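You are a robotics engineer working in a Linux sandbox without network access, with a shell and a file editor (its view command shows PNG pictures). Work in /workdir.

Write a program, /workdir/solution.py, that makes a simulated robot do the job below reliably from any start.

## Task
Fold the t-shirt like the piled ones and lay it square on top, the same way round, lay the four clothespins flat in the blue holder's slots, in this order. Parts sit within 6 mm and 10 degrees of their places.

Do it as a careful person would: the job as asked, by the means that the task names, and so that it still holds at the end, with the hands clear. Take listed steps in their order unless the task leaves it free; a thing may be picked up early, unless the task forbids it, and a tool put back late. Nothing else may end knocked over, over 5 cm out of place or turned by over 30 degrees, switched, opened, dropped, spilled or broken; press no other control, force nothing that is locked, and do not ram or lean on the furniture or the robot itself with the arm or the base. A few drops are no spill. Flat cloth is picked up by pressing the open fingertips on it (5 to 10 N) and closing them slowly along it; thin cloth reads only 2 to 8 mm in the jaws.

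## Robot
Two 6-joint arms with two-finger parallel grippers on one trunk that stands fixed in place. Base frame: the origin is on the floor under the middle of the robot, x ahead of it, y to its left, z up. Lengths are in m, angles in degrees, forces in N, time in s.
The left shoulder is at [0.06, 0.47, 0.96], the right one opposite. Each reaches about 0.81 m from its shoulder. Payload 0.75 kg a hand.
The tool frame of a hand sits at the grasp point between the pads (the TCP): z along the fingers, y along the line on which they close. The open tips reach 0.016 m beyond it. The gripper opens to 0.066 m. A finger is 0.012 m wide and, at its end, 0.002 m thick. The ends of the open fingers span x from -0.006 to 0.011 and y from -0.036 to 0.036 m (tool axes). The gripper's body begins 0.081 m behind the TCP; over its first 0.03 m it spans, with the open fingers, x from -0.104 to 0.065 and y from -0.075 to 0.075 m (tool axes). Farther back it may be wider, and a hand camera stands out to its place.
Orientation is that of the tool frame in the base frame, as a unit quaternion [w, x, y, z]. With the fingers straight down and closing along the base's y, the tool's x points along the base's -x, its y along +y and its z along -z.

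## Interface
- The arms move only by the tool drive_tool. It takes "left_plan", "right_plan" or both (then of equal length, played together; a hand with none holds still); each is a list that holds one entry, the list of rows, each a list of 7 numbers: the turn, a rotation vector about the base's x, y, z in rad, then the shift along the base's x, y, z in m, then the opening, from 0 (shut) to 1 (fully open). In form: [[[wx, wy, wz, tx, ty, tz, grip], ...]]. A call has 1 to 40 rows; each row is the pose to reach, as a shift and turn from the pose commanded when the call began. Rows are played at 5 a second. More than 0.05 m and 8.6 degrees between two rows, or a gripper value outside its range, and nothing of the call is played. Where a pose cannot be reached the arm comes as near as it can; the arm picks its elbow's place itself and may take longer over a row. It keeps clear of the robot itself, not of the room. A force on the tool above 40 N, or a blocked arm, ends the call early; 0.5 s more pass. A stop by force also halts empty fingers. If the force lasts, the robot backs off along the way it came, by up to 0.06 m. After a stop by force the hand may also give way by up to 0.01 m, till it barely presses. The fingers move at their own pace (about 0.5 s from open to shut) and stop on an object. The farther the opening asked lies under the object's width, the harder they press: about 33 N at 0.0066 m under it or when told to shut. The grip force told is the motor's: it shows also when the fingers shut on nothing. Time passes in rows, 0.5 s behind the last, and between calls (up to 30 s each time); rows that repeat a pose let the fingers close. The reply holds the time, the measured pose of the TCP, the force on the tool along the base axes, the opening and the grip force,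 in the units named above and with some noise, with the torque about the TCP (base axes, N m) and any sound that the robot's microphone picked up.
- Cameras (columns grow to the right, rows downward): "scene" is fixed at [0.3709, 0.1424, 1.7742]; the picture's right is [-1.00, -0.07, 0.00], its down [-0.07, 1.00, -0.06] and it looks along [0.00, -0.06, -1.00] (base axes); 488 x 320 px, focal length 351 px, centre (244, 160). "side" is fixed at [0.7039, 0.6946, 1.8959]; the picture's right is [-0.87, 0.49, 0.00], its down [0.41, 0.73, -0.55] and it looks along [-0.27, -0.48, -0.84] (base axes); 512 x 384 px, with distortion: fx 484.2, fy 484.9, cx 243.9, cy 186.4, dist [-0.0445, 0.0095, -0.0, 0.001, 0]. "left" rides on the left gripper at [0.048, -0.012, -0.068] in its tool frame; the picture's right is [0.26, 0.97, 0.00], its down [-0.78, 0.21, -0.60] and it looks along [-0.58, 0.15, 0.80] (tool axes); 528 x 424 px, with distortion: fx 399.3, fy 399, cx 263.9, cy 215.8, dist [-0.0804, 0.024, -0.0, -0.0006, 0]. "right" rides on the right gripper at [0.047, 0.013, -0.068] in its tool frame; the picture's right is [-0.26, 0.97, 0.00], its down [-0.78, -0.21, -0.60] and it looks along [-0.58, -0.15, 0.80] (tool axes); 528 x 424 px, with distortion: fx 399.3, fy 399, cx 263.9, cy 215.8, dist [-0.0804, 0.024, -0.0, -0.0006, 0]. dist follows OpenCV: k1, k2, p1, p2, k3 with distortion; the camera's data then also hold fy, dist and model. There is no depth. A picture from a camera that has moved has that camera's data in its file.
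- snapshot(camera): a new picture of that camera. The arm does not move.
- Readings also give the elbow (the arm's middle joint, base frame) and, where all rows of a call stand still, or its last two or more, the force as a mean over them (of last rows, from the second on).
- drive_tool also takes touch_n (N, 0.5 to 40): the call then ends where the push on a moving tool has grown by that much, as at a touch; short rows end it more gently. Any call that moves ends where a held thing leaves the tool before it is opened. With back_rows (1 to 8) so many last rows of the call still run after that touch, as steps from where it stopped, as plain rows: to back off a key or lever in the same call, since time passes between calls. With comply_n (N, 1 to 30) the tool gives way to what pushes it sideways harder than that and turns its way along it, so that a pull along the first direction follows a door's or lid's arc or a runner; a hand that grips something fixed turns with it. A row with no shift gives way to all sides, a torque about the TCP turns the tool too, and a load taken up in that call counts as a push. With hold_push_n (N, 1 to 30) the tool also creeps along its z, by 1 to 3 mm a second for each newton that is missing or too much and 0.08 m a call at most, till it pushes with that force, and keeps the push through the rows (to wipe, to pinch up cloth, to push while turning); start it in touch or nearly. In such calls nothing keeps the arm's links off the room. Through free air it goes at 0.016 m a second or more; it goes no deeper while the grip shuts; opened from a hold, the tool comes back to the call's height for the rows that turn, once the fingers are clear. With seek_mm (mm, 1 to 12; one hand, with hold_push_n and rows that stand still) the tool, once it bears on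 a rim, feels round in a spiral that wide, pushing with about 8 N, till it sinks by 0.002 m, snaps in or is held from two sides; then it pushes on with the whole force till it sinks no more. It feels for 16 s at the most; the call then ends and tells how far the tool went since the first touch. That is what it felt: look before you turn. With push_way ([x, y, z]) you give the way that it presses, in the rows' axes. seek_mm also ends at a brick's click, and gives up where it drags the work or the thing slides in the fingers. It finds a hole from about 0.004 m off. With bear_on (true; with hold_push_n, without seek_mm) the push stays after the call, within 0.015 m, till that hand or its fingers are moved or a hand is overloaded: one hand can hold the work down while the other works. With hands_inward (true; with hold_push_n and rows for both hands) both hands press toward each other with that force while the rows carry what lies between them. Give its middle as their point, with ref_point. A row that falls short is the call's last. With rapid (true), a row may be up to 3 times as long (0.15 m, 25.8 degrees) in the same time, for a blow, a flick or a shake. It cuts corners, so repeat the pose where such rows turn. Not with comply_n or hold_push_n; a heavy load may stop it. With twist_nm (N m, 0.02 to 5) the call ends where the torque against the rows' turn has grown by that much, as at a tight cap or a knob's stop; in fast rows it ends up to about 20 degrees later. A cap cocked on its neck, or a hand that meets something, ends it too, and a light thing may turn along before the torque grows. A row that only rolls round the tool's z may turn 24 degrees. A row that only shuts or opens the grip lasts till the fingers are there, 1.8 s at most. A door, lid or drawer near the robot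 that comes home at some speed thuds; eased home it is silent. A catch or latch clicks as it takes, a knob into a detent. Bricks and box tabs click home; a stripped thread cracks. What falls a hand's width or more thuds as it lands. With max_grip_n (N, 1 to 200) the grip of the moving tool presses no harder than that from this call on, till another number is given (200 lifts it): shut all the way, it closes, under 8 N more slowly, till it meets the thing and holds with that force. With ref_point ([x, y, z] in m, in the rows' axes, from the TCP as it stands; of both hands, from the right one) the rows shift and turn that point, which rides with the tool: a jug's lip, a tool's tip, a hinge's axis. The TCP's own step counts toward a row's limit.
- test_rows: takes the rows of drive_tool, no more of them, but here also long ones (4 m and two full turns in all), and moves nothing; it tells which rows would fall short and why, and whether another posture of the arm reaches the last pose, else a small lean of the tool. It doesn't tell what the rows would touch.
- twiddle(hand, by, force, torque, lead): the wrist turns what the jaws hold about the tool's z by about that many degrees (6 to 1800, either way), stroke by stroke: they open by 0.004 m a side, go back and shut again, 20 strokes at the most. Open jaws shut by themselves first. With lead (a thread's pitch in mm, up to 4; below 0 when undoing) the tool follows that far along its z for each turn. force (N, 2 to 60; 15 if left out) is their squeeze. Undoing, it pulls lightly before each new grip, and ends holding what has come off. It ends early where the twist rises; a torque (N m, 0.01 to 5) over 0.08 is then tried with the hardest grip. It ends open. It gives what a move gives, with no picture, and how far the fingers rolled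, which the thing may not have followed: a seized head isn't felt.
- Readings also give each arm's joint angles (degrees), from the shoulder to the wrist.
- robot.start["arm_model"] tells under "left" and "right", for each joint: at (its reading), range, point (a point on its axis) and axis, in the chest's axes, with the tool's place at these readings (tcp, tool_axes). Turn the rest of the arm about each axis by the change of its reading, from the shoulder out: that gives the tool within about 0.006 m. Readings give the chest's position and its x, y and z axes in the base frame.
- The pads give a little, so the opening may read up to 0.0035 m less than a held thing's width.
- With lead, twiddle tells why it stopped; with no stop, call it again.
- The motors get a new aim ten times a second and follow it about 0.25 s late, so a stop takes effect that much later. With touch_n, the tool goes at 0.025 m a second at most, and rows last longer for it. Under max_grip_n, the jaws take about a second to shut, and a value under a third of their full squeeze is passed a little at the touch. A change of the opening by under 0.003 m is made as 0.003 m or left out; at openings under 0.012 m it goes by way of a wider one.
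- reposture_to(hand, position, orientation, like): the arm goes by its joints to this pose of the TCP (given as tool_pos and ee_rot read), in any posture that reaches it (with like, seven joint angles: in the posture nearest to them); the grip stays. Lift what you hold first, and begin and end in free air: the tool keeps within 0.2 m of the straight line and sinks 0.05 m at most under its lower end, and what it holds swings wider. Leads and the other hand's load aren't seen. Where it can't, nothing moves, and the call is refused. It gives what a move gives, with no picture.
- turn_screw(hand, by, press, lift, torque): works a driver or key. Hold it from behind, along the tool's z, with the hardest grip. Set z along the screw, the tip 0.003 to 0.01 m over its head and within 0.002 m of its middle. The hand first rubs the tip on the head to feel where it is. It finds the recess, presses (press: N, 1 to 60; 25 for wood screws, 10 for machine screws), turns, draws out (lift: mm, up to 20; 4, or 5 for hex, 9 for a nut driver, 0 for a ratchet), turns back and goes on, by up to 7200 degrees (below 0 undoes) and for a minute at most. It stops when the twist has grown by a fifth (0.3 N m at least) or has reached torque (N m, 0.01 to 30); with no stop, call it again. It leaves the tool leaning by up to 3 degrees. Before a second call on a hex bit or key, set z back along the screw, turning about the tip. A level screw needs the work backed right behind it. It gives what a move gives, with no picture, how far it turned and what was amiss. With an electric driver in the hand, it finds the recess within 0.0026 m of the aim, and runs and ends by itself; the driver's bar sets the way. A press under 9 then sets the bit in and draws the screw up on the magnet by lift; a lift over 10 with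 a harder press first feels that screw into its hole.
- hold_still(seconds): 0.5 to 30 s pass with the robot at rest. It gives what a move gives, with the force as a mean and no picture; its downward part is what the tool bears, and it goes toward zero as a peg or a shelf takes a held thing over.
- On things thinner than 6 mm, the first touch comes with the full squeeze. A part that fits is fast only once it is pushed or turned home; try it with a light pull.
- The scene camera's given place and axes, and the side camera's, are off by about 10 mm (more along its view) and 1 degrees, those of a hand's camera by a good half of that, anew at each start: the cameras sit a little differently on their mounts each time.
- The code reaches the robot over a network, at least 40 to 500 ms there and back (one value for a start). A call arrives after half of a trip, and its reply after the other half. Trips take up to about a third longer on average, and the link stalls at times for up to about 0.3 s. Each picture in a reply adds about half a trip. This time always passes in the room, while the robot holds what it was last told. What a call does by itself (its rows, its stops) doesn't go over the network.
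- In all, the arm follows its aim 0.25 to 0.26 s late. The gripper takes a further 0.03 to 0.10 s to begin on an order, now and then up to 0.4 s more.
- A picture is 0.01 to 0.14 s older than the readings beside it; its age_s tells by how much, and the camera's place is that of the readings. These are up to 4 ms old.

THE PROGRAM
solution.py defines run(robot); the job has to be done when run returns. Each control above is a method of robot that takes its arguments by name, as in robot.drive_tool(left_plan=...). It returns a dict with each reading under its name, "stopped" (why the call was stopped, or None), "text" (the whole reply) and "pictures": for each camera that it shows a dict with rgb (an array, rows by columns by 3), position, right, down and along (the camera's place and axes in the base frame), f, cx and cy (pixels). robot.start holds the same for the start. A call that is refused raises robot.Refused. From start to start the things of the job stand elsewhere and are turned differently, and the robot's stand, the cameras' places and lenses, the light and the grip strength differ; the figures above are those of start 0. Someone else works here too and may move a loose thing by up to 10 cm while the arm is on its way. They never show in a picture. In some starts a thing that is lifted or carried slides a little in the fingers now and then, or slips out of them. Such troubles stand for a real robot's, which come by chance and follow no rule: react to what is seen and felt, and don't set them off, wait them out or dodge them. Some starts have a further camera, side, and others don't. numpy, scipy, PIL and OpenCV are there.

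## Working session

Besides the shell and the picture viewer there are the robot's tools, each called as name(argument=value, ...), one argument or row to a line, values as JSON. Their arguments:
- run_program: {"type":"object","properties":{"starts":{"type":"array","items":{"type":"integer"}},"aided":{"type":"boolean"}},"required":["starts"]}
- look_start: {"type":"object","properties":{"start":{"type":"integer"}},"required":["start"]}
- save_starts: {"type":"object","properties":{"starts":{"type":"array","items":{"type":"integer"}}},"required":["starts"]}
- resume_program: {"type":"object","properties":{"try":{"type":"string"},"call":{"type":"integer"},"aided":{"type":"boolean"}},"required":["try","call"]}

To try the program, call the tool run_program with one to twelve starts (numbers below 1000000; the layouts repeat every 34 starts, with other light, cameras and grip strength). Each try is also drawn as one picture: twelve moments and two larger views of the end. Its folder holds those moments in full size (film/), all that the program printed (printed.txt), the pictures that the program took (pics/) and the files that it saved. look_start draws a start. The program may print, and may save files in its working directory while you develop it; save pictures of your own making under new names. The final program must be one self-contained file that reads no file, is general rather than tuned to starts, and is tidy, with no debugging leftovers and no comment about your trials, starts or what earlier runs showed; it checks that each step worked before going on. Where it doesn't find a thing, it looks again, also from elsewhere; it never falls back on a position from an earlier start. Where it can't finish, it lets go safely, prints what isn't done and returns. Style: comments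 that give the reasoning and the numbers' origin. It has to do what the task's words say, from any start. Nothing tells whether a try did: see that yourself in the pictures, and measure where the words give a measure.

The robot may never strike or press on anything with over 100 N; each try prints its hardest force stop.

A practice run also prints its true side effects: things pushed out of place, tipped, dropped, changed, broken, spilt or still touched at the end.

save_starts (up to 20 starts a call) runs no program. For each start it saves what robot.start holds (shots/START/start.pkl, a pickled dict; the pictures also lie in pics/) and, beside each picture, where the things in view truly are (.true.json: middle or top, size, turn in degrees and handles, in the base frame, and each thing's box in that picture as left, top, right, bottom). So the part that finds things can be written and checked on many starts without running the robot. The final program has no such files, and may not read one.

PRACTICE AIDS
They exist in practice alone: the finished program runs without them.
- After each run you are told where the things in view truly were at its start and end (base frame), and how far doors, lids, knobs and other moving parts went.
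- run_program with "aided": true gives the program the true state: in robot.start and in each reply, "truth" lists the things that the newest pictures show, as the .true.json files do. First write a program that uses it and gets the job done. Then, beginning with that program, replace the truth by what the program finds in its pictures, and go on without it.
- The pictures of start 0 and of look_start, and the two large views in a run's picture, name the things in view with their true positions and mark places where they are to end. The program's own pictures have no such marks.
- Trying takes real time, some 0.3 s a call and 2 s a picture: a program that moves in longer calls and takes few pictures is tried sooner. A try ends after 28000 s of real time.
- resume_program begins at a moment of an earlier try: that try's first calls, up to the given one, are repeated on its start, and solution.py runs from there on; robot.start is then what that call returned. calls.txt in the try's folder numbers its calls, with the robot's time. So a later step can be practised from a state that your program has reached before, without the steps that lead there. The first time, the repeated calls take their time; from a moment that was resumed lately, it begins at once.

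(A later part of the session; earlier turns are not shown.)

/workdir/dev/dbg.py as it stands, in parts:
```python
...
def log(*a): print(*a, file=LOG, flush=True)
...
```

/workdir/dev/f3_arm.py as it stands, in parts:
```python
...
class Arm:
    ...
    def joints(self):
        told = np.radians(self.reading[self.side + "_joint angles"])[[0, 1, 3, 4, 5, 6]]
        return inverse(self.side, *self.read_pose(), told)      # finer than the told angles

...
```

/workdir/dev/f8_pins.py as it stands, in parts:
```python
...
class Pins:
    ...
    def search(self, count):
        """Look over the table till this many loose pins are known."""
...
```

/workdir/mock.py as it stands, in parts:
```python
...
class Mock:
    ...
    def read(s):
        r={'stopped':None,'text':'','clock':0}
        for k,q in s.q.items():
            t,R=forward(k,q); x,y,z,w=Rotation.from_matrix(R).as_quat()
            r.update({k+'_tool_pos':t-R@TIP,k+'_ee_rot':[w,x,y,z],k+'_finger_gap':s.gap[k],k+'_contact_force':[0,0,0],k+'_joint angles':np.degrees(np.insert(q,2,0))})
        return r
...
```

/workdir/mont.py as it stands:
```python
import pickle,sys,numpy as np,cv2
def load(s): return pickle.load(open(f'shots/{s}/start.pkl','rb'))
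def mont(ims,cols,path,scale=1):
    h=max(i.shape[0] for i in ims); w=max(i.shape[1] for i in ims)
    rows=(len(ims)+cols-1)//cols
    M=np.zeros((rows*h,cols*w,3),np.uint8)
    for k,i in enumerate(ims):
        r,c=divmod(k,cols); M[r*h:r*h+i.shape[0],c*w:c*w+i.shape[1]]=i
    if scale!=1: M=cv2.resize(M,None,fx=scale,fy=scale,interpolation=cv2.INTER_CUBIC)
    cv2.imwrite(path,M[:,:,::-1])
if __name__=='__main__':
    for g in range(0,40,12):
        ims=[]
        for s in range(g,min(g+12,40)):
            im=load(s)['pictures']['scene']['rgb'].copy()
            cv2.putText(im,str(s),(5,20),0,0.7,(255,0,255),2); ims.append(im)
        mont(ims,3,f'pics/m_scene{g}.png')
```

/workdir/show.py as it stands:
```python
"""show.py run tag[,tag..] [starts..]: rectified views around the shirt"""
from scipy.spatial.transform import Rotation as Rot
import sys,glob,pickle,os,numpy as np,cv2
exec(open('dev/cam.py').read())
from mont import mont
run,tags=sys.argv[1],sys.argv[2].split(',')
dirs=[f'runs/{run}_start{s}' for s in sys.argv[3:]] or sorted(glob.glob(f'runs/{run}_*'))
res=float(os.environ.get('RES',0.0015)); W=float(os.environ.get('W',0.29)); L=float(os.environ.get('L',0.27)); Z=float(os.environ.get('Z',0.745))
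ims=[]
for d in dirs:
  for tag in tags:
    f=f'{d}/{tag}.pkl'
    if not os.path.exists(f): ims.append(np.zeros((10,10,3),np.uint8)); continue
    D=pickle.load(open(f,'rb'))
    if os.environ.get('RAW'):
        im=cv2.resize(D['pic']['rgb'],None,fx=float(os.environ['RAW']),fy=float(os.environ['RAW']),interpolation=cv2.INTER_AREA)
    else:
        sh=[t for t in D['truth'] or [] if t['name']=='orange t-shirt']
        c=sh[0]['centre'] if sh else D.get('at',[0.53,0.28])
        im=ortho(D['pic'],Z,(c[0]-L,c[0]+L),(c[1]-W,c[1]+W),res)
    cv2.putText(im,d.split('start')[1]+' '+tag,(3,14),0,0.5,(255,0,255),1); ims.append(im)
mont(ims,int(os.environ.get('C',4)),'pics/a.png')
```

```bash
cd /workdir; cat dev/f5_find.py; cat dev/f2_cam.py
```

```text
# ---------------------------------------------------------------- finding things

# Lengths and widths, measured in the hand camera's pictures. A pin's and a slot's u runs along
# them, the holder's across its slots, and the pile's toward the collars.
PIN, PIN_TOP = box(0.084, 0.016), 0.016
HOLDER, HOLDER_TOP = box(0.132, 0.106), 0.013
SLOT_PITCH, SLOT_FLOOR = 0.032, 0.006       # a slot leaves a pin 3 mm of play on every side
PILE = mirrored([(-0.112, 0.0), (-0.109, 0.06), (-0.102, 0.082), (-0.09, 0.088), (0.0, 0.0915), (0.088, 0.09),
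                 (0.099, 0.065), (0.109, 0.048), (0.098, 0.02), (0.096, 0.0)])
PILE_TOP, PILE_RIM = 0.042, 0.03       # its height, and that of the upper shirt's rounded edge
WORKSPACE, WORKSPACE_HALF = Frame(0.5, 0.1, 0), 0.65       # a square that holds all the table within reach


def match_shape(inside, outside, area, step, polygon, band, yaws):
    """How well a shape fits at each cell of a map round the frame `area`, and at each yaw.

    The score is the mean of `inside` within the shape plus that of `outside` in a band round it.
    Returns a function that gives the best frame and its score, and then strikes that place out.
    """
    plain = Frame(0, 0, 0)
    cells = plain.grid(np.linalg.norm(polygon, axis=1).max() + band + step, step)
    scores = []
    for yaw in yaws:
        off = signed_distance(Frame(0, 0, yaw).local(cells.reshape(-1, 3)), polygon).reshape(len(cells), -1)
        parts = (inside, off <= 0), (outside, (off > band / 3) & (off <= band))
        scores.append(sum(cv2.filter2D(image, -1, (part / part.sum()).astype(np.float32),
                                       borderType=cv2.BORDER_CONSTANT) for image, part in parts))
    best, which = np.max(scores, 0), np.argmax(scores, 0)
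    places = area.grid(len(best) // 2 * step, step)

    def next_best():
        cell = np.unravel_index(best.argmax(), best.shape)
        frame, score = frame_at(places[cell], area.yaw + yaws[which[cell]]), float(best[cell])
        best[(abs(frame.local(places)) < abs(polygon).max(0) * 1.5).all(-1)] = -1
        return frame, score

    return next_best


def evidence(pictures, kind, points):
    """A map that is 1 where the pictures show a kind of thing, -1 on bare table and 0 where neither is seen."""
    maps = [p.sample(p.kinds[kind] * 1.0 - (p.kinds["table"] & ~p.kinds[kind]), points) for p in pictures]
    return np.sum(maps, 0) / np.maximum(np.sum(np.abs(maps), 0), 1)


def fit_outline(pictures, kind, frame, polygon, heights, gate=0.025, reach=1.0, stretch=(0.0, 0.0)):
    """Move a frame till an upright prism in it has the outline that the pictures show within `reach` of it.

    `stretch` is the share by which the prism's length and width may differ. The frame that is returned
    has the fitted `outline`, and as `support` the length of it that is seen to fit to 4 mm.
    """
    rim = np.concatenate([[p.on_plane(p.rim(kind), TABLE + h) for h in heights] for p in pictures], 1)
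    rim = rim[:, np.linalg.norm(frame.local(rim[0]), axis=1) < reach]

    def moved(x):
        fitted = frame.shifted(x[0], x[1], np.degrees(x[2]))
        fitted.outline = polygon * (1 + x[3:])
        return fitted

    def misses(fitted, rim):
        return np.min([signed_distance(fitted.local(level), fitted.outline) for level in rim], 0)

    rim = rim[:, abs(misses(moved(np.zeros(5)), rim)) < gate]
    used = rim[:, thinned(np.arange(rim.shape[1]), 250)]
    doubt = np.r_[gate, gate, 0.15, np.maximum(stretch, 1e-4)]
    fitted = moved(robust_fit(lambda x: misses(moved(x), used), doubt, (gate * 0.6, gate * 0.25, 0.003)))
    fitting = rim[0, abs(misses(fitted, rim)) < 0.004]
    fitted.support = len(np.unique((fitting // 0.005), axis=0)) * 0.004    # a line runs about 4 mm through a 5 mm cell
    return fitted


def locate(pictures, kind, polygon, height, yaws, least, step=0.006, ignored=None):
    """The frame where a shape fits the pictures best, or None if its score is under `least`.

    A shape in full view scores 2. `ignored` is the frame of a flat shirt that is left out of the search.
    """
    points = WORKSPACE.grid(WORKSPACE_HALF, step, height)
    seen = evidence(pictures, kind, points)
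    if ignored:
        seen[signed_distance(ignored.local(points.reshape(-1, 3)), SHIRT).reshape(seen.shape) < 0.02] = -1
    frame, score = match_shape(seen, -seen, WORKSPACE, step, polygon, 5 * step, yaws)()
    return frame if score > least else None


def find_shirt(pictures):
    """The flat shirt's frame, at the middle of its hem and pointing to its collar, or None."""
    middle = np.array([0.22, 0.0])
    if frame := locate(pictures, "cloth", SHIRT - middle, RIM, range(-45, 46, 5), 0.8, 0.008):
        return fit_outline(pictures, "cloth", frame, SHIRT - middle, [RIM]).shifted(*-middle)


def find_pile(pictures, shirt):
    """The pile's rough frame, which may be the wrong way round, or None."""
    return locate(pictures, "cloth", PILE, PILE_RIM, range(-90, 90, 5), 1.45, ignored=shirt)


def find_holder(pictures):
    """The holder's frame, or None."""
    if frame := locate(pictures, "holder", HOLDER, 0.008, range(-90, 90, 6), 1.1, 0.004):
        return fit_outline(pictures, "holder", frame, HOLDER, [0.001, HOLDER_TOP])


def slots_of(holder):
    return [holder.shifted(SLOT_PITCH * k, 0, 90) for k in (-1.5, -0.5, 0.5, 1.5)]


def measure_pin(picture, pin, height):
    """The middle and axis of the wood round a frame, or None unless that has a pin's size."""
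    step, length = 0.0005, np.ptp(PIN[:, 0])
    for _ in range(4):
        wood = picture.sample(picture.kinds["wood"], pin.grid(0.065, step, height + PIN_TOP / 2)) > 0.5
        line = np.linspace(-0.065, 0.065, len(wood))
        wood[:, abs(line) > 0.0155] = False
        rows = np.flatnonzero(wood.any(1))
        rows = max(np.split(rows, np.flatnonzero(np.diff(rows) * step > 0.004) + 1), key=len)
        if wood[rows].sum() * step ** 2 < 0.0006:              # half of what a pin covers
            return None
        # Seen at a slant, an end's top or foot stands out beyond its place at half height.
        ends = line[rows[[0, -1]]]
        slant = abs(ends - pin.local(picture.place)[0]) / (picture.place[2] - TABLE - height)
        ends = ends + slant * [PIN_TOP / 2, -PIN_TOP / 2]
        if ends[1] - ends[0] > length + 0.008:                 # a neighbour touches one end: go by the other
            ends = ends[0] + [0, length] if -ends[0] < ends[1] else ends[1] - [length, 0]
            rows = rows[(line[rows] > ends[0] + 0.004) & (line[rows] < ends[1] - 0.004)]
        low, high = line[wood[rows].argmax(1)], -line[wood[rows, ::-1].argmax(1)]
        # Medians over each half are not misled by the end of a neighbour.
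        back, front = (np.median(half) for half in np.array_split((low + high) / 2, 2))
        pin = pin.shifted(ends.mean(), (back + front) / 2, np.degrees(np.arctan2(front - back, length / 2)))
    straight = np.percentile(abs(low + high) / 2, 65) < 0.0025
    whole = abs(line[rows[[0, -1]]]).max() < 0.055 and len(rows) * step > length - 0.012
    return pin if straight and whole and 0.01 < np.median(high - low) < 0.029 else None


def find_pins(picture, near, half, height=0.0):
    """Frames of the pins that show whole within `half` of a point, lying `height` above the table."""
    area, kinds = frame_at(near, 0), picture.kinds
    wood, clear = (picture.sample(mask, area.grid(half, 0.002, height + PIN_TOP / 2))
                   for mask in (kinds["wood"], grown(kinds["table"] | kinds["holder"], 5) & ~kinds["wood"]))
    next_best, pins = match_shape(wood, clear, area, 0.002, PIN, 0.014, range(-90, 90, 6)), []
    while (match := next_best())[1] > 1.25:
        pin = measure_pin(picture, match[0], height)
        if pin and not nearest(pins, pin.origin, 0.018):
            pins.append(pin)
    return pins
# ---------------------------------------------------------------- pictures

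class Picture:
    """An image with its lens and the camera's place and axes (right, down, along)."""

    def __init__(self, data):
        self.rgb = data["rgb"]
        self.K = np.array([[data["f"], 0, data["cx"]], [0, data.get("fy", data["f"]), data["cy"]], [0, 0, 1]])
        self.dist = np.array(data.get("dist", np.zeros(5)), float)
        self.place = np.array(data["position"], float)
        self.axes = Rotation.from_matrix(np.stack([data["right"], data["down"], data["along"]], 1)).as_matrix()
        self.hidden = np.zeros(self.rgb.shape[:2], bool)       # what the fingers cover

    def rays(self, pixels):
        """Rays through pixels, in the camera's own axes."""
        if not len(pixels):
            return np.zeros((0, 3))
        flat = cv2.undistortPoints(np.asarray(pixels, float).reshape(-1, 1, 2), self.K, self.dist).reshape(-1, 2)
        return np.c_[flat, np.ones(len(flat))]

    def pixels(self, points):
        seen = (np.asarray(points) - self.place) @ self.axes
        depth = np.maximum(seen[..., 2], 1e-3)
        x, y = seen[..., 0] / depth, seen[..., 1] / depth
        k1, k2, p1, p2, k3 = self.dist
        r2 = np.minimum(x * x + y * y, 1.5)            # the polynomial folds back far outside the frame
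        gain = 1 + k1 * r2 + k2 * r2 ** 2 + k3 * r2 ** 3
        x, y = (x * gain + 2 * p1 * x * y + p2 * (r2 + 2 * x * x),
                y * gain + 2 * p2 * x * y + p1 * (r2 + 2 * y * y))
        return np.clip(np.stack([x, y], -1) * self.K.diagonal()[:2] + self.K[:2, 2], -1e4, 1e4)

    def on_plane(self, pixels, z):
        return meet_plane(self.place, self.rays(pixels) @ self.axes.T, z)

    def sample(self, image, points):
        """What an image of this picture's size shows at a grid of points; 0 outside it."""
        at = self.pixels(points).astype(np.float32)
        return cv2.remap(image.astype(np.float32), at[..., 0], at[..., 1], cv2.INTER_LINEAR)

    def without(self, frame, polygon, height):
        """This picture, with an upright prism in it counted as hidden."""
        corners = self.pixels(np.array([frame(u, v, h) for u, v in polygon for h in (0, height)]))
        mask = cv2.fillConvexPoly(np.zeros(self.hidden.shape, np.uint8), cv2.convexHull(corners.astype(np.int32)), 1)
        self.hidden = self.hidden | grown(mask, 9)
        return self

    @cached_property
    def kinds(self):
        """Masks of cloth, holder, wood and bare table.

        Ratios of colours keep their values in shadow. In redness, cloth gives over 0.15, the table
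        under 0.03 and a pin 0.06 to 0.1 more than the table round it. Only the holder is more blue
        than red; where it glares, it is still 0.15 bluer than the table.
        """
        r, g, b = cv2.split(cv2.GaussianBlur(self.rgb.astype(np.float32), (0, 0), 0.8))
        redness, blueness = (r - g) / (r + g + 30), (b - r) / (b + r + 30)
        cloth, table = (redness > 0.125) & (r > 50), (redness < 0.07) & (g > 50) & (blueness < 0.05)
        usual_red, usual_blue = (np.median(tint[table]) if table.any() else 0.0 for tint in (redness, blueness))
        holder = opened((blueness > 0.05) | ((blueness > usual_blue + 0.15) & (b > 90)), 3)
        holder = ~opened(~holder, 51)                          # with the pins that lie in it
        table &= ~holder
        around = cv2.morphologyEx(cv2.blur(redness, (5, 5)), cv2.MORPH_OPEN, np.ones((71, 71)))    # wider than a pin
        wood = (redness > np.clip(around, usual_red - 0.04, usual_red) + 0.042) & (r > 25)
        wood &= ~grown(opened(redness > 0.17, 9), 9)           # cloth, with its blurred edge
        kinds = {"cloth": cloth, "holder": holder, "wood": wood, "table": table}
        return {kind: opened(mask, 3) & ~self.hidden for kind, mask in kinds.items()}

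    def rim(self, kind):
        """Pixels along the line where a kind of thing meets bare table."""
        by_table = grown(self.kinds["table"], 7)
        by_table[:2], by_table[-2:], by_table[:, :2], by_table[:, -2:] = 0, 0, 0, 0
        found = [np.zeros((0, 2))]
        for contour in contours(self.kinds[kind], 150):
            along = np.roll(contour, -3, 0) - np.roll(contour, 3, 0)
            along = along / np.maximum(np.linalg.norm(along, axis=1), 1e-6)[:, None]
            # A contour runs through a thing's last pixels, about half a pixel inside its edge.
            edge = contour + 0.4 * np.c_[-along[:, 1], along[:, 0]]
            found.append(edge[by_table[contour[:, 1], contour[:, 0]]])
        return np.concatenate(found)

    def cloth_edge(self, near, inward, height):
        """The point on a line through `near` where bare table gives way to cloth, or None if that does not show."""
        line, u = frame_at(near, inward), np.arange(-0.035, 0.035, 0.0005)
        points = line(u[:, None, None], np.linspace(-0.006, 0.006, 7)[:, None], height)
        cloth, table = (self.sample(self.kinds[kind], points).mean(1) > 0.5 for kind in ("cloth", "table"))
        first = cloth.argmax()
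        if cloth[first] and table[max(first - 24, 0):first].any():     # up to 12 mm of deep shadow may lie between
            return line(u[first], 0)


def meet_plane(place, rays, z):
    return place + rays * ((z - place[2]) / np.minimum(rays[:, 2], -1e-3))[:, None]


def grown(mask, size):
    return cv2.dilate(mask.astype(np.uint8), np.ones((size, size), np.uint8)) > 0


def opened(mask, size):
    return cv2.morphologyEx(mask.astype(np.uint8), cv2.MORPH_OPEN, np.ones((size, size), np.uint8)) > 0


def contours(mask, least_area):
    found = cv2.findContours(mask.astype(np.uint8), cv2.RETR_EXTERNAL, cv2.CHAIN_APPROX_NONE)[0]
    return [contour[:, 0] for contour in found if cv2.contourArea(contour) > least_area]


def thinned(points, most):
    return points[np.linspace(0, len(points) - 1, min(most, len(points))).astype(int)]


# The last 30 mm of a finger as the hand camera sees it (tool frame, y counted from the pad).
FINGER = np.array([[0.0134, 0.0144, -0.014], [0.008, -0.0002, 0.016],
                   [-0.0021, -0.0003, 0.016], [-0.0125, 0.0023, -0.014]])


def finger_mask(picture, mount, gap):
    """The pixels that the fingers cover: their edges run on straight to the picture's border."""
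    mask = np.zeros(picture.rgb.shape[:2], np.uint8)
    for side in (-1, 1):
        seen = ((FINGER + [0, gap / 2, 0]) * [1, side, 1] - mount[0]) @ mount[1]
        corners = picture.pixels(picture.place + seen @ picture.axes.T)
        corners[[0, 3]] += 12 * (corners[[0, 3]] - corners[[1, 2]])
        cv2.fillPoly(mask, [corners.astype(np.int32)], 1)
    return grown(mask, 9)


def fit_mount(picture, place, axes, gap):
    """The hand camera's true place and axes in the tool frame, from the dark fingers' outline.

    Also gives how many outline pixels lie within 1.5 px of the fitted fingers.
    """
    value = cv2.GaussianBlur(picture.rgb.max(2).astype(np.float32), (0, 0), 0.8)
    high, low = cv2.dilate(value, np.ones((9, 9))), cv2.erode(value, np.ones((9, 9)))
    dark = (value < 75) | ((high - low > 70) & (value < (high + low) / 2) & (low < 60))
    rim = np.concatenate(contours(opened(dark, 3), 3000) + [np.zeros((0, 2), int)])
    rim = rim[(high[rim[:, 1], rim[:, 0]] > 110) & (rim.min(1) > 3) & (rim[:, 0] < value.shape[1] - 4)]
    if len(rim) < 100:
        return place, axes, 0
    seen, focal = picture.rays(rim)[:, :2], picture.K[0, 0]

    def view(x, points):
        p = (points - place - x[:3]) @ turn(x[3:]) @ axes
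        return p[:, :2] / p[:, 2:]

    def misses(x, seen):
        both = np.array([signed_distance(seen, view(x, (FINGER + [0, gap / 2, 0]) * [1, s, 1])[::-s])
                         for s in (-1, 1)])
        return both[abs(both).argmin(0), np.arange(len(seen))] * focal

    x = np.zeros(6)
    for gate, scale in ((60, 10), (25, 5), (10, 2), (4, 1)):
        tips = view(x, np.array([[0, -gap / 2, TIP[2]], [0, gap / 2, TIP[2]]]))
        near = np.linalg.norm(seen[:, None] - tips, axis=-1).min(1) * focal < 85
        used = seen[near & (abs(misses(x, seen)) < gate)]
        # Two fingertips fix the camera's place far better than its turn, which is held back.
        x = least_squares(lambda x: np.r_[misses(x, used), x[:3] / 0.005, x[3:] / 0.003], x,
                          loss="soft_l1", f_scale=scale, x_scale=0.005).x
    return place + x[:3], turn(x[3:]) @ axes, int((abs(misses(x, used)) < 1.5).sum())
```

```bash
cd /workdir; sed -n '/== K/,/== L/p;/== P/,$p' runs/034_start26/log.txt | cut -c1-200; python3 - <<'E'
import pickle,glob,os,cv2,numpy as np,re
from mont import mont
for d in ['034_start26']:
    for f in sorted(glob.glob(f'runs/{d}/*.pkl'),key=os.path.getmtime):
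        D=pickle.load(open(f,'rb'))
        if isinstance(D,dict) and D.get('truth') and os.path.basename(f)[0] in 'SKP':
            print(os.path.basename(f),[(t['centre'],t['tilt']) for t in D['truth'] if t['name']=='clothespin' and t['tilt']>5])
D=pickle.load(open('runs/034_start26/S1.pkl','rb')); print([t for t in D['truth'] if t['name'] in('clothespin','blue holder')][:2])
ims=[]
for d in ['034_start26','034_start5','034_start4','032_start26','034_start0','034_start10']:
    f=sorted(glob.glob(f'runs/{d}/P*.pkl'),key=lambda s:int(re.search(r'P(\d+)',s).group(1)))[-1]
    D=pickle.load(open(f,'rb')); im=D['pic']['rgb'][20:330,90:440]; im=cv2.resize(im,None,fx=1.8,fy=1.8,interpolation=cv2.INTER_CUBIC); cv2.putText(im,d,(3,14),0,0.5,(255,0,255),1); ims.append(im)
mont(ims,3,'pics/a.png')
E
```

```text
== K
  pic K0 right
pick right [0.328 0.054] (0.4, 6) 0.0139
  pic K1 right
  pic K2 right
pick right [0.399 0.041] (1.1, 10) 0.0137
  pic K3 right
  pic K4 right
pick right [0.278 0.006] (2.2, -1) 0.0121
  pic K5 right
   SHORT right 0.042 [0.206 0.048 1.03 ]  ['rightan: row 13 (row 13: the arm is stretched; short by 0.007 m and 2.0 degrees)']
  pic K6 right
  pic K7 right
  pic K8 right
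== L
== P
  pic P0 right
holder (-0.3, 0.2, -0.2) 4 [] true []
  pic P1 right
pick right [ 0.262 -0.092] None 0.0295
  pic P2 right
holder (-0.3, -0.7, 0.5) 4 [] true []
  pic P3 right
pick right [ 0.432 -0.163] (1.3, 0) 0.0139
  pic P4 right
holder (-0.3, -0.2, 0.3) 3 [] true [(0.2, 47.9, 1.0, 14, 0)]
  pic P5 right
pick right [ 0.354 -0.032] (-3.0, 1) 0.0139
  pic P6 right
holder (0.5, 0.5, -0.9) 2 [] true [(0.9, 15.6, 1.0, 14, 0), (1.9, 47.4, 0.0, 14, 0)]
  pic P7 right
pick right [ 0.455 -0.027] (2.9, 4) 0.0137
  pic P8 right
holder (0.2, 1.0, -0.9) 1 [] true [(0.9, 15.6, 1.0, 14, 0), (1.9, 47.4, 0.0, 14, 0), (0.3, -17.5, 1.0, 14, 0)]
  pic P9 right
pick right [0.235 0.054] None 0.0661
  pic P10 right
holder (0.6, -0.2, -0.7) 1 [] true [(0.9, 15.6, 1.0, 14, 0), (1.9, 47.4, 0.0, 14, 0), (0.3, -17.5, 1.0, 14, 0)]
  pic P11 right
pick right [ 0.264 -0.091] None 0.0301
  pic P12 right
holder (0.6, 0.0, 0.2) 1 [] true [(0.7, 15.6, 2.0, 14, 0), (1.1, 47.4, 1.0, 14, 0), (-0.3, -17.0, 2.0, 14, 0)]
  pic P13 right
pick right [ 0.263 -0.086] (1.3, 0) 0.0139
  pic P14 right
holder (0.1, -0.2, -0.6) 0 [(0.7, -55.3, 8.2)] true [(0.2, -49.7, -1.0, 14, 0), (0.9, 15.6, 2.0, 14, 0), (1.1, 47.9, 0.0, 14, 0), (-0.6, -17.0, 1.0, 14, 0)]
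  pic P15 right
pick right [ 0.362 -0.193] None 0.0301
  pic P16 right
holder (-0.2, 0.0, -0.4) 0 [(12.1, -58.6, 17.6)] true [(9.3, -55.5, 16.0, 20, 90), (0.3, 17.0, 1.0, 14, 0), (1.1, 47.4, 2.0, 14, 0), (0.1, -18.4, 0.0, 13, 90)]
  pic P17 right
pick right [ 0.376 -0.191] (1.9, 0) 0.0153
  pic P18 right
holder (-0.1, -0.3, -0.1) 0 [] true [(0.1, -49.2, -1.0, 13, 90), (0.3, 17.0, 1.0, 14, 0), (1.1, 47.4, 2.0, 14, 0), (0.1, -18.4, 0.0, 13, 90)]
S0.pkl []
S1.pkl []
S2.pkl []
K0.pkl []
K1.pkl []
K2.pkl []
K3.pkl []
K4.pkl []
K5.pkl [([0.263, -0.093, 0.758], 14)]
K6.pkl [([0.263, -0.093, 0.758], 14)]
K7.pkl [([0.263, -0.093, 0.758], 14)]
K8.pkl [([0.263, -0.093, 0.758], 14)]
P0.pkl [([0.263, -0.093, 0.758], 14)]
P1.pkl [([0.263, -0.093, 0.758], 14)]
P2.pkl [([0.262, -0.092, 0.757], 14)]
P3.pkl [([0.262, -0.092, 0.757], 14)]
P4.pkl [([0.261, -0.092, 0.757], 14)]
P5.pkl [([0.261, -0.092, 0.757], 14)]
P6.pkl [([0.262, -0.091, 0.757], 14)]
P7.pkl [([0.262, -0.091, 0.757], 14)]
P8.pkl [([0.262, -0.091, 0.757], 14)]
P9.pkl [([0.262, -0.091, 0.757], 14)]
P10.pkl [([0.262, -0.091, 0.757], 14)]
P11.pkl [([0.262, -0.091, 0.757], 14)]
P12.pkl [([0.263, -0.086, 0.757], 13)]
P13.pkl [([0.263, -0.086, 0.757], 13)]
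P14.pkl []
P15.pkl []
P16.pkl [([0.372, -0.19, 0.76], 90), ([0.346, -0.162, 0.753], 90)]
P17.pkl [([0.372, -0.19, 0.76], 90), ([0.346, -0.162, 0.753], 90)]
P18.pkl [([0.361, -0.189, 0.753], 90), ([0.346, -0.162, 0.753], 90)]
[{'name': 'blue holder', 'centre': [0.332, -0.146, 0.746], 'size': [0.132, 0.106, 0.013], 'yaw': -61.0, 'tilt': 0, 'foot_top_z': [0.74, 0.753]}, {'name': 'clothespin', 'centre': [0.282, 0.009, 0.748], 'size': [0.084, 0.016, 0.016], 'yaw': 88.0, 'tilt': 0, 'foot_top_z': [0.74, 0.756]}]
```

View /workdir/pics/a.png

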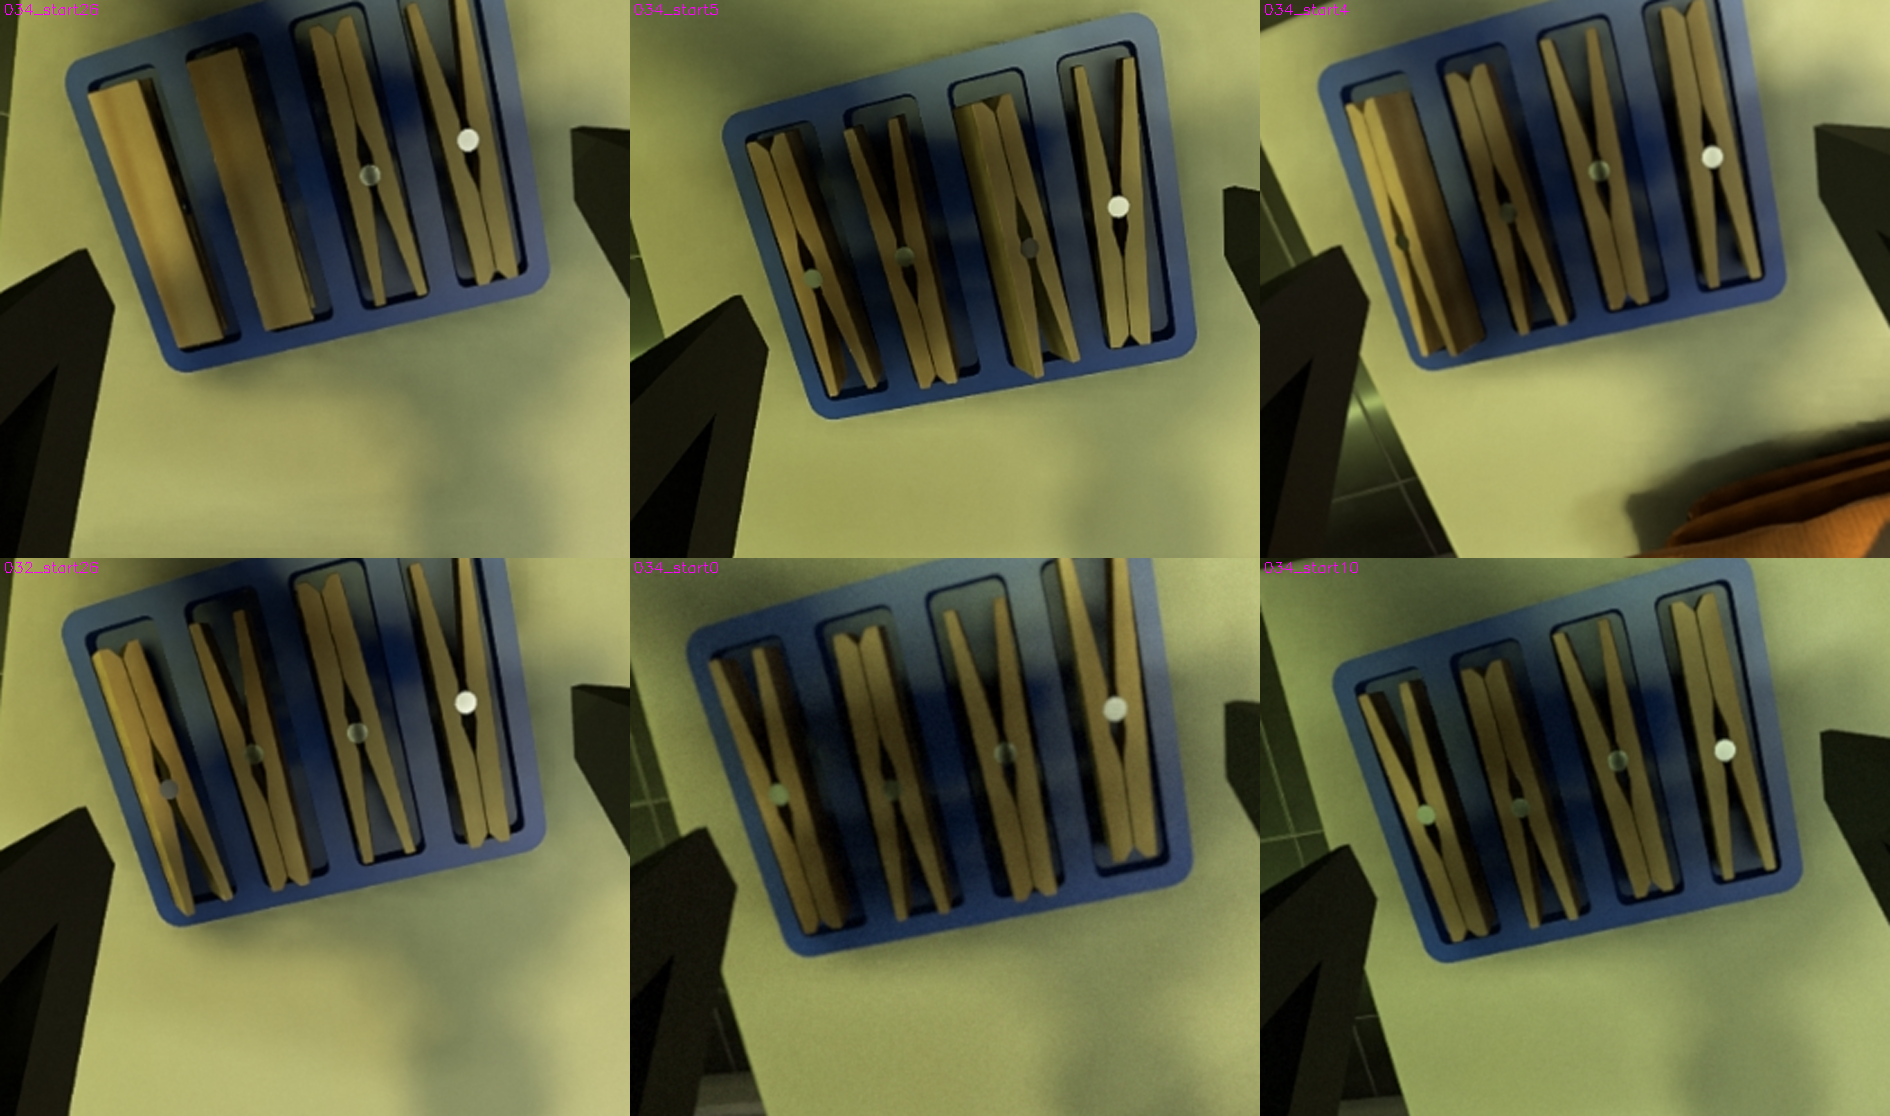

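```bash
cd /workdir
cat > tilts.py <<'E'
import pickle,glob,os,re,sys
for d in sys.argv[1:]:
    last=None; out=[]
    L=open(d+'/log.txt').read()
    for n in re.findall(r'pic ([SKP]\d+)',L):
        if not os.path.exists(f'{d}/{n}.pkl'): continue
        D=pickle.load(open(f'{d}/{n}.pkl','rb'))
        cur=[(round(t['centre'][2]*1000-740),t['tilt']) for t in D['truth'] or [] if t['name']=='clothespin' and t['tilt']>3]
        if cur and cur!=last: out.append((n,cur)); last=cur
    picks=re.findall(r'pick (\w+) \[.*?\] (None|\(.*?\)) ([\d.]+)',L)
    if picks: print(d[5:],len(picks),'picks',''.join('+' if p[1]!='None' else ('o' if float(p[2])>.05 else 'x') for p in picks),str(out)[:150])
E
python3 tilts.py runs/02[7-9]_* runs/03*_* 2>&1 | awk '{ if ($0 !~ /\[\]$/ || $4 ~ /x/) print; else n++ } END {print n, "clean"}'
```

```text
033_start4 5 picks xo+++ []
033_start7 3 picks xo+ []
034_start0 8 picks ++x+++o+ [('P4', [(18, 5)]), ('P12', [(17, 5)])]
034_start10 6 picks ++x+++ []
034_start11 8 picks +++++xo+ []
034_start26 12 picks +++x+++ox+x+ [('K5', [(18, 14)]), ('P2', [(17, 14)]), ('P12', [(17, 13)]), ('P16', [(20, 90), (13, 90)]), ('P18', [(13, 90), (13, 90)])]
034_start31 10 picks +xo+++++++ []
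034_start32 8 picks +++++x++ []
034_start4 8 picks ++++++++ [('P4', [(16, 27)])]
034_start5 7 picks +++++++ [('P4', [(16, 26)])]
26 clean
```

```bash
cd /workdir; cat dev/dbg.py | cut -c1-260; cat off.py; grep -n "" runs/034_start26/calls.txt | sed -n 60,100p | cut -c1-160
```

```text
import pickle, time, traceback
LOG = open('log.txt', 'w')
np.set_printoptions(suppress=True, linewidth=170, precision=4, legacy='1.25')
def log(*a): print(*a, file=LOG, flush=True)
TRUTH = [None]; COUNT = [0]; JOINTS = []
def thing(name):
    return [t for t in TRUTH[0] or [] if t['name'] == name]
def true_frame(truth):
    sh = [t for t in truth if t['name'] == 'orange t-shirt'][0]
    oc = np.array(sh['own_corners']); o = (oc[0] + oc[1]) / 2
    return Frame(o[0], o[1], heading_of(np.array(sh['neck']) - o))
def err(a, b, per=360):
    return None if a is None or b is None else (*(b.local(a.origin) * 1000).round(1).tolist(), float(round(wrap(a.yaw - b.yaw, per), 1)))
def tf(t): return Frame(*t['centre'][:2], t['yaw'])
def report(S, tag):
    sh = thing('orange t-shirt')
    if not sh: return
    sh = sh[0]
    log('>>', tag, [tuple(int(round(1000 * x)) for x in [*S.local(np.array(p)), p[2] - TABLE]) for p in sh['own_corners'] + [sh['neck']]], sh['lies_open'], round((sh['top_z'] - TABLE) * 1000))
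def keep(p, tag, at=None):
    pic = dict(rgb=p.rgb, f=p.K[0, 0], fy=p.K[1, 1], cx=p.K[0, 2], cy=p.K[1, 2], dist=p.dist, position=p.place, right=p.axes[:, 0], down=p.axes[:, 1], along=p.axes[:, 2])
    pickle.dump(dict(pic=pic, truth=TRUTH[0], at=at, extra={k: v for k, v in vars(p).items() if k not in ('rgb', 'kinds', 'pins')}), open(f'{tag}.pkl', 'wb'))
    return p
def fixed(robot, cam, tag):
    if cam not in robot.start['pictures']: cam = 'scene'
    r = robot.snapshot(camera=cam); TRUTH[0] = r.get('truth'); return keep(Picture(r['pictures'][cam]), tag)
def show(arm, tag, S=None):
    r = arm.reading; tip = arm.tip
    if S is not None: tip = np.r_[S.local(tip), tip[2] - TABLE]
    log(f"{tag} t={r['clock']} {arm.side[0]} tip={(tip*1000).round(1)} z={arm.axes[:,2].round(2)} q={np.degrees(arm.joints).round()} F={arm.force} gap={arm.gap} {(r.get('stopped') or '')[:70]}")
STAGE = ['s']
def stage(name): STAGE[0] = name; COUNT[0] = 0; log('==', name)
_look = Arm.look
def look(self):
    p = _look(self); TRUTH[0] = self.reading.get('truth'); tag = f'{STAGE[0]}{COUNT[0]}'; COUNT[0] += 1
    log('  pic', tag, self.side); return keep(p, tag, p.on_plane([[264, 130]], TABLE)[0])
Arm.look = look
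_move = move
def move(ways, *a, **k):
    before = {arm: (arm.joints, arm.slack.copy(), arm.tip) for arm in ways}
    ok = _move(ways, *a, **k)
    for arm, way in ways.items():
        miss = np.linalg.norm(arm.tip - way[-1][0]); text = arm.reading['text'].split('\n')
        goal = inverse(arm.side, *way[-1], arm.joints + arm.offsets) - arm.offsets
        JOINTS.append(dict(side=arm.side, q0=before[arm][0], s0=before[arm][1], goal=goal, q=arm.joints, s=arm.slack.copy(), n=len(way), opt=k, ok=ok, d=way[-1][0] - before[arm][2], miss=arm.tip - way[-1][0], F=arm.force))
        if miss > 0.02 or not ok: log('   SHORT', arm.side, round(miss, 3), way[-1][0].round(3), (arm.reading['stopped'] or '')[:90], [l[:5] + l[55:170] for l in text if 'short' in l][:1])
    return ok
def guarded(job):
    def run(robot):
        try: job(robot)
        except Exception as e: log(traceback.format_exc()); print('ERR', repr(e)[:200])
        pickle.dump(JOINTS, open('joints.pkl', 'wb'))
    return run
"""offline helpers: load saved hand pictures, recalibrate"""
import pickle,sys,glob,os,time
for f in sorted(glob.glob('dev/f[1-8]*.py')): exec(open(f).read())
np.set_printoptions(suppress=True,linewidth=170,precision=1,legacy='1.25')
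from mont import mont
def load(run,s,pat):
    ps=[]
    for f in sorted(glob.glob(f'runs/{run}_start{s}/{pat}.pkl')):
        D=pickle.load(open(f,'rb')); p=Picture(D['pic']); vars(p).update({k:v for k,v in D['extra'].items() if k in('side','joints','gap','given_mount')}); p.tag=os.path.basename(f)[:-4]; p.truth=D['truth'] or []; ps.append(p)
    return ps
def tf(t): return Frame(*t['centre'][:2],t['yaw'])
def err(a,b,per=360): return None if a is None or b is None else (*(b.local(a.origin)*1000).round().astype(int).tolist(),round(float(wrap(a.yaw-b.yaw,per)),1))
def true_frame(truth):
    sh=[t for t in truth if t['name']=='orange t-shirt'][0]; oc=np.array(sh['own_corners']); o=(oc[0]+oc[1])/2
    return Frame(o[0],o[1],heading_of(np.array(sh['neck'])-o))
def things(p,name): return sorted([t for t in p.truth if t['name']==name],key=lambda t:-t['centre'][2])
def recal(run,s):
    ps=load(run,s,'C*'); rd={'left_finger_gap':.06,'right_finger_gap':.06}; L,R=Arm(None,'left',rd),Arm(None,'right',rd); T=true_frame(ps[0].truth)
    S,m=calibrate([L,R],ps,T.shifted(0.02,0.05,1)); return L,R,S,T,m

def placed(arms,ps):
    for p in ps:
        a=[x for x in arms if x.side==p.side][0]; p.place,p.axes=a.camera_at(p.joints); p.hidden=finger_mask(p,a.mount,p.gap)
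    return ps
def masks(p):
    k=p.kinds; m=np.stack([k['wood']*255,k['table']*120+k['cloth']*135,k['holder']*255],-1).astype(np.uint8); m[p.hidden]=p.rgb[p.hidden]//2+70; return m
60:60 105.3 s drive_tool
61:61 106.2 s drive_tool
62:62 107.1 s drive_tool
63:63 109.2 s drive_tool
64:64 110.2 s drive_tool
65:65 112.9 s drive_tool
66:66 113.8 s drive_tool
67:67 114.7 s drive_tool
68:68 115.6 s drive_tool
69:69 116.5 s drive_tool
70:70 117.4 s drive_tool
71:71 118.5 s drive_tool
72:72 119.9 s drive_tool
73:73 121.0 s drive_tool
74:74 122.5 s drive_tool
75:75 122.7 s snapshot
76:76 125.8 s drive_tool
77:77 126.0 s snapshot
78:78 127.7 s drive_tool
79:79 128.6 s drive_tool
80:80 129.5 s drive_tool
81:81 130.4 s drive_tool
82:82 131.2 s drive_tool
83:83 133.4 s drive_tool
84:84 134.5 s drive_tool
85:85 136.0 s drive_tool
86:86 136.9 s drive_tool
87:87 137.8 s drive_tool
88:88 138.7 s drive_tool
89:89 139.7 s drive_tool
90:90 140.6 s drive_tool
91:91 141.7 s drive_tool
92:92 143.0 s drive_tool
93:93 144.1 s drive_tool
94:94 146.2 s drive_tool
95:95 146.4 s snapshot
96:96 150.0 s drive_tool
97:97 150.2 s snapshot
98:98 154.8 s drive_tool
99:99 155.0 s snapshot
100:100 159.1 s drive_tool
```

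```bash
cd /workdir; C=4 RAW=0.9 python3 show.py 034 K3,K4,K5,P1,P11,P13,P15,P16 26; python3 - <<'E'
import pickle
for n in 'K3 K4 K5 K6 K8 P15 P16'.split():
    D=pickle.load(open(f'/workdir/runs/034_start26/{n}.pkl','rb'))
    print(n,D['at'].round(3)[:2],[(t['centre'],t['yaw'],t['tilt']) for t in D['truth'] if t['name'] in('clothespin','blue holder')])
J=pickle.load(open('/workdir/runs/034_start26/joints.pkl','rb'))
E
```

```text
K3 [ 0.433 -0.157] [([0.332, -0.146, 0.746], -61.0, 0), ([0.282, 0.009, 0.748], 88.0, 0), ([0.35, -0.033, 0.748], -178.0, 0), ([0.431, -0.166, 0.748], 90.0, 0), ([0.454, -0.026, 0.748], -94.0, 0)]
K4 [0.281 0.01 ] [([0.332, -0.146, 0.746], -61.0, 0), ([0.282, 0.009, 0.748], 88.0, 0), ([0.35, -0.033, 0.748], -178.0, 0), ([0.431, -0.166, 0.748], 90.0, 0), ([0.454, -0.026, 0.748], -94.0, 0)]
K5 [ 0.266 -0.043] [([0.332, -0.147, 0.746], -61.0, 0), ([0.263, -0.093, 0.758], 87.0, 14), ([0.35, -0.033, 0.748], -178.0, 0), ([0.431, -0.166, 0.748], 90.0, 0), ([0.454, -0.026, 0.748], -94.0, 0)]
K6 [0.306 0.044] [([0.332, -0.147, 0.746], -61.0, 0), ([0.263, -0.093, 0.758], 87.0, 14), ([0.35, -0.033, 0.748], -178.0, 0), ([0.431, -0.166, 0.748], 90.0, 0), ([0.454, -0.026, 0.748], -94.0, 0)]
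K8 [ 0.303 -0.114] [([0.332, -0.147, 0.746], -61.0, 0), ([0.263, -0.093, 0.758], 87.0, 14), ([0.35, -0.033, 0.748], -178.0, 0), ([0.431, -0.166, 0.748], 90.0, 0), ([0.454, -0.026, 0.748], -94.0, 0)]
P15 [ 0.37  -0.189] [([0.334, -0.145, 0.746], -60.0, 0), ([0.359, -0.188, 0.754], 29.0, 0), ([0.327, -0.131, 0.754], -148.0, 0), ([0.311, -0.103, 0.754], 30.0, 0), ([0.342, -0.16, 0.754], -149.0, 0)]
P16 [ 0.343 -0.145] [([0.337, -0.146, 0.746], -61.0, 0), ([0.372, -0.19, 0.76], 45.0, 90), ([0.329, -0.131, 0.754], -150.0, 0), ([0.315, -0.104, 0.754], 31.0, 0), ([0.346, -0.162, 0.753], -151.0, 90)]
```

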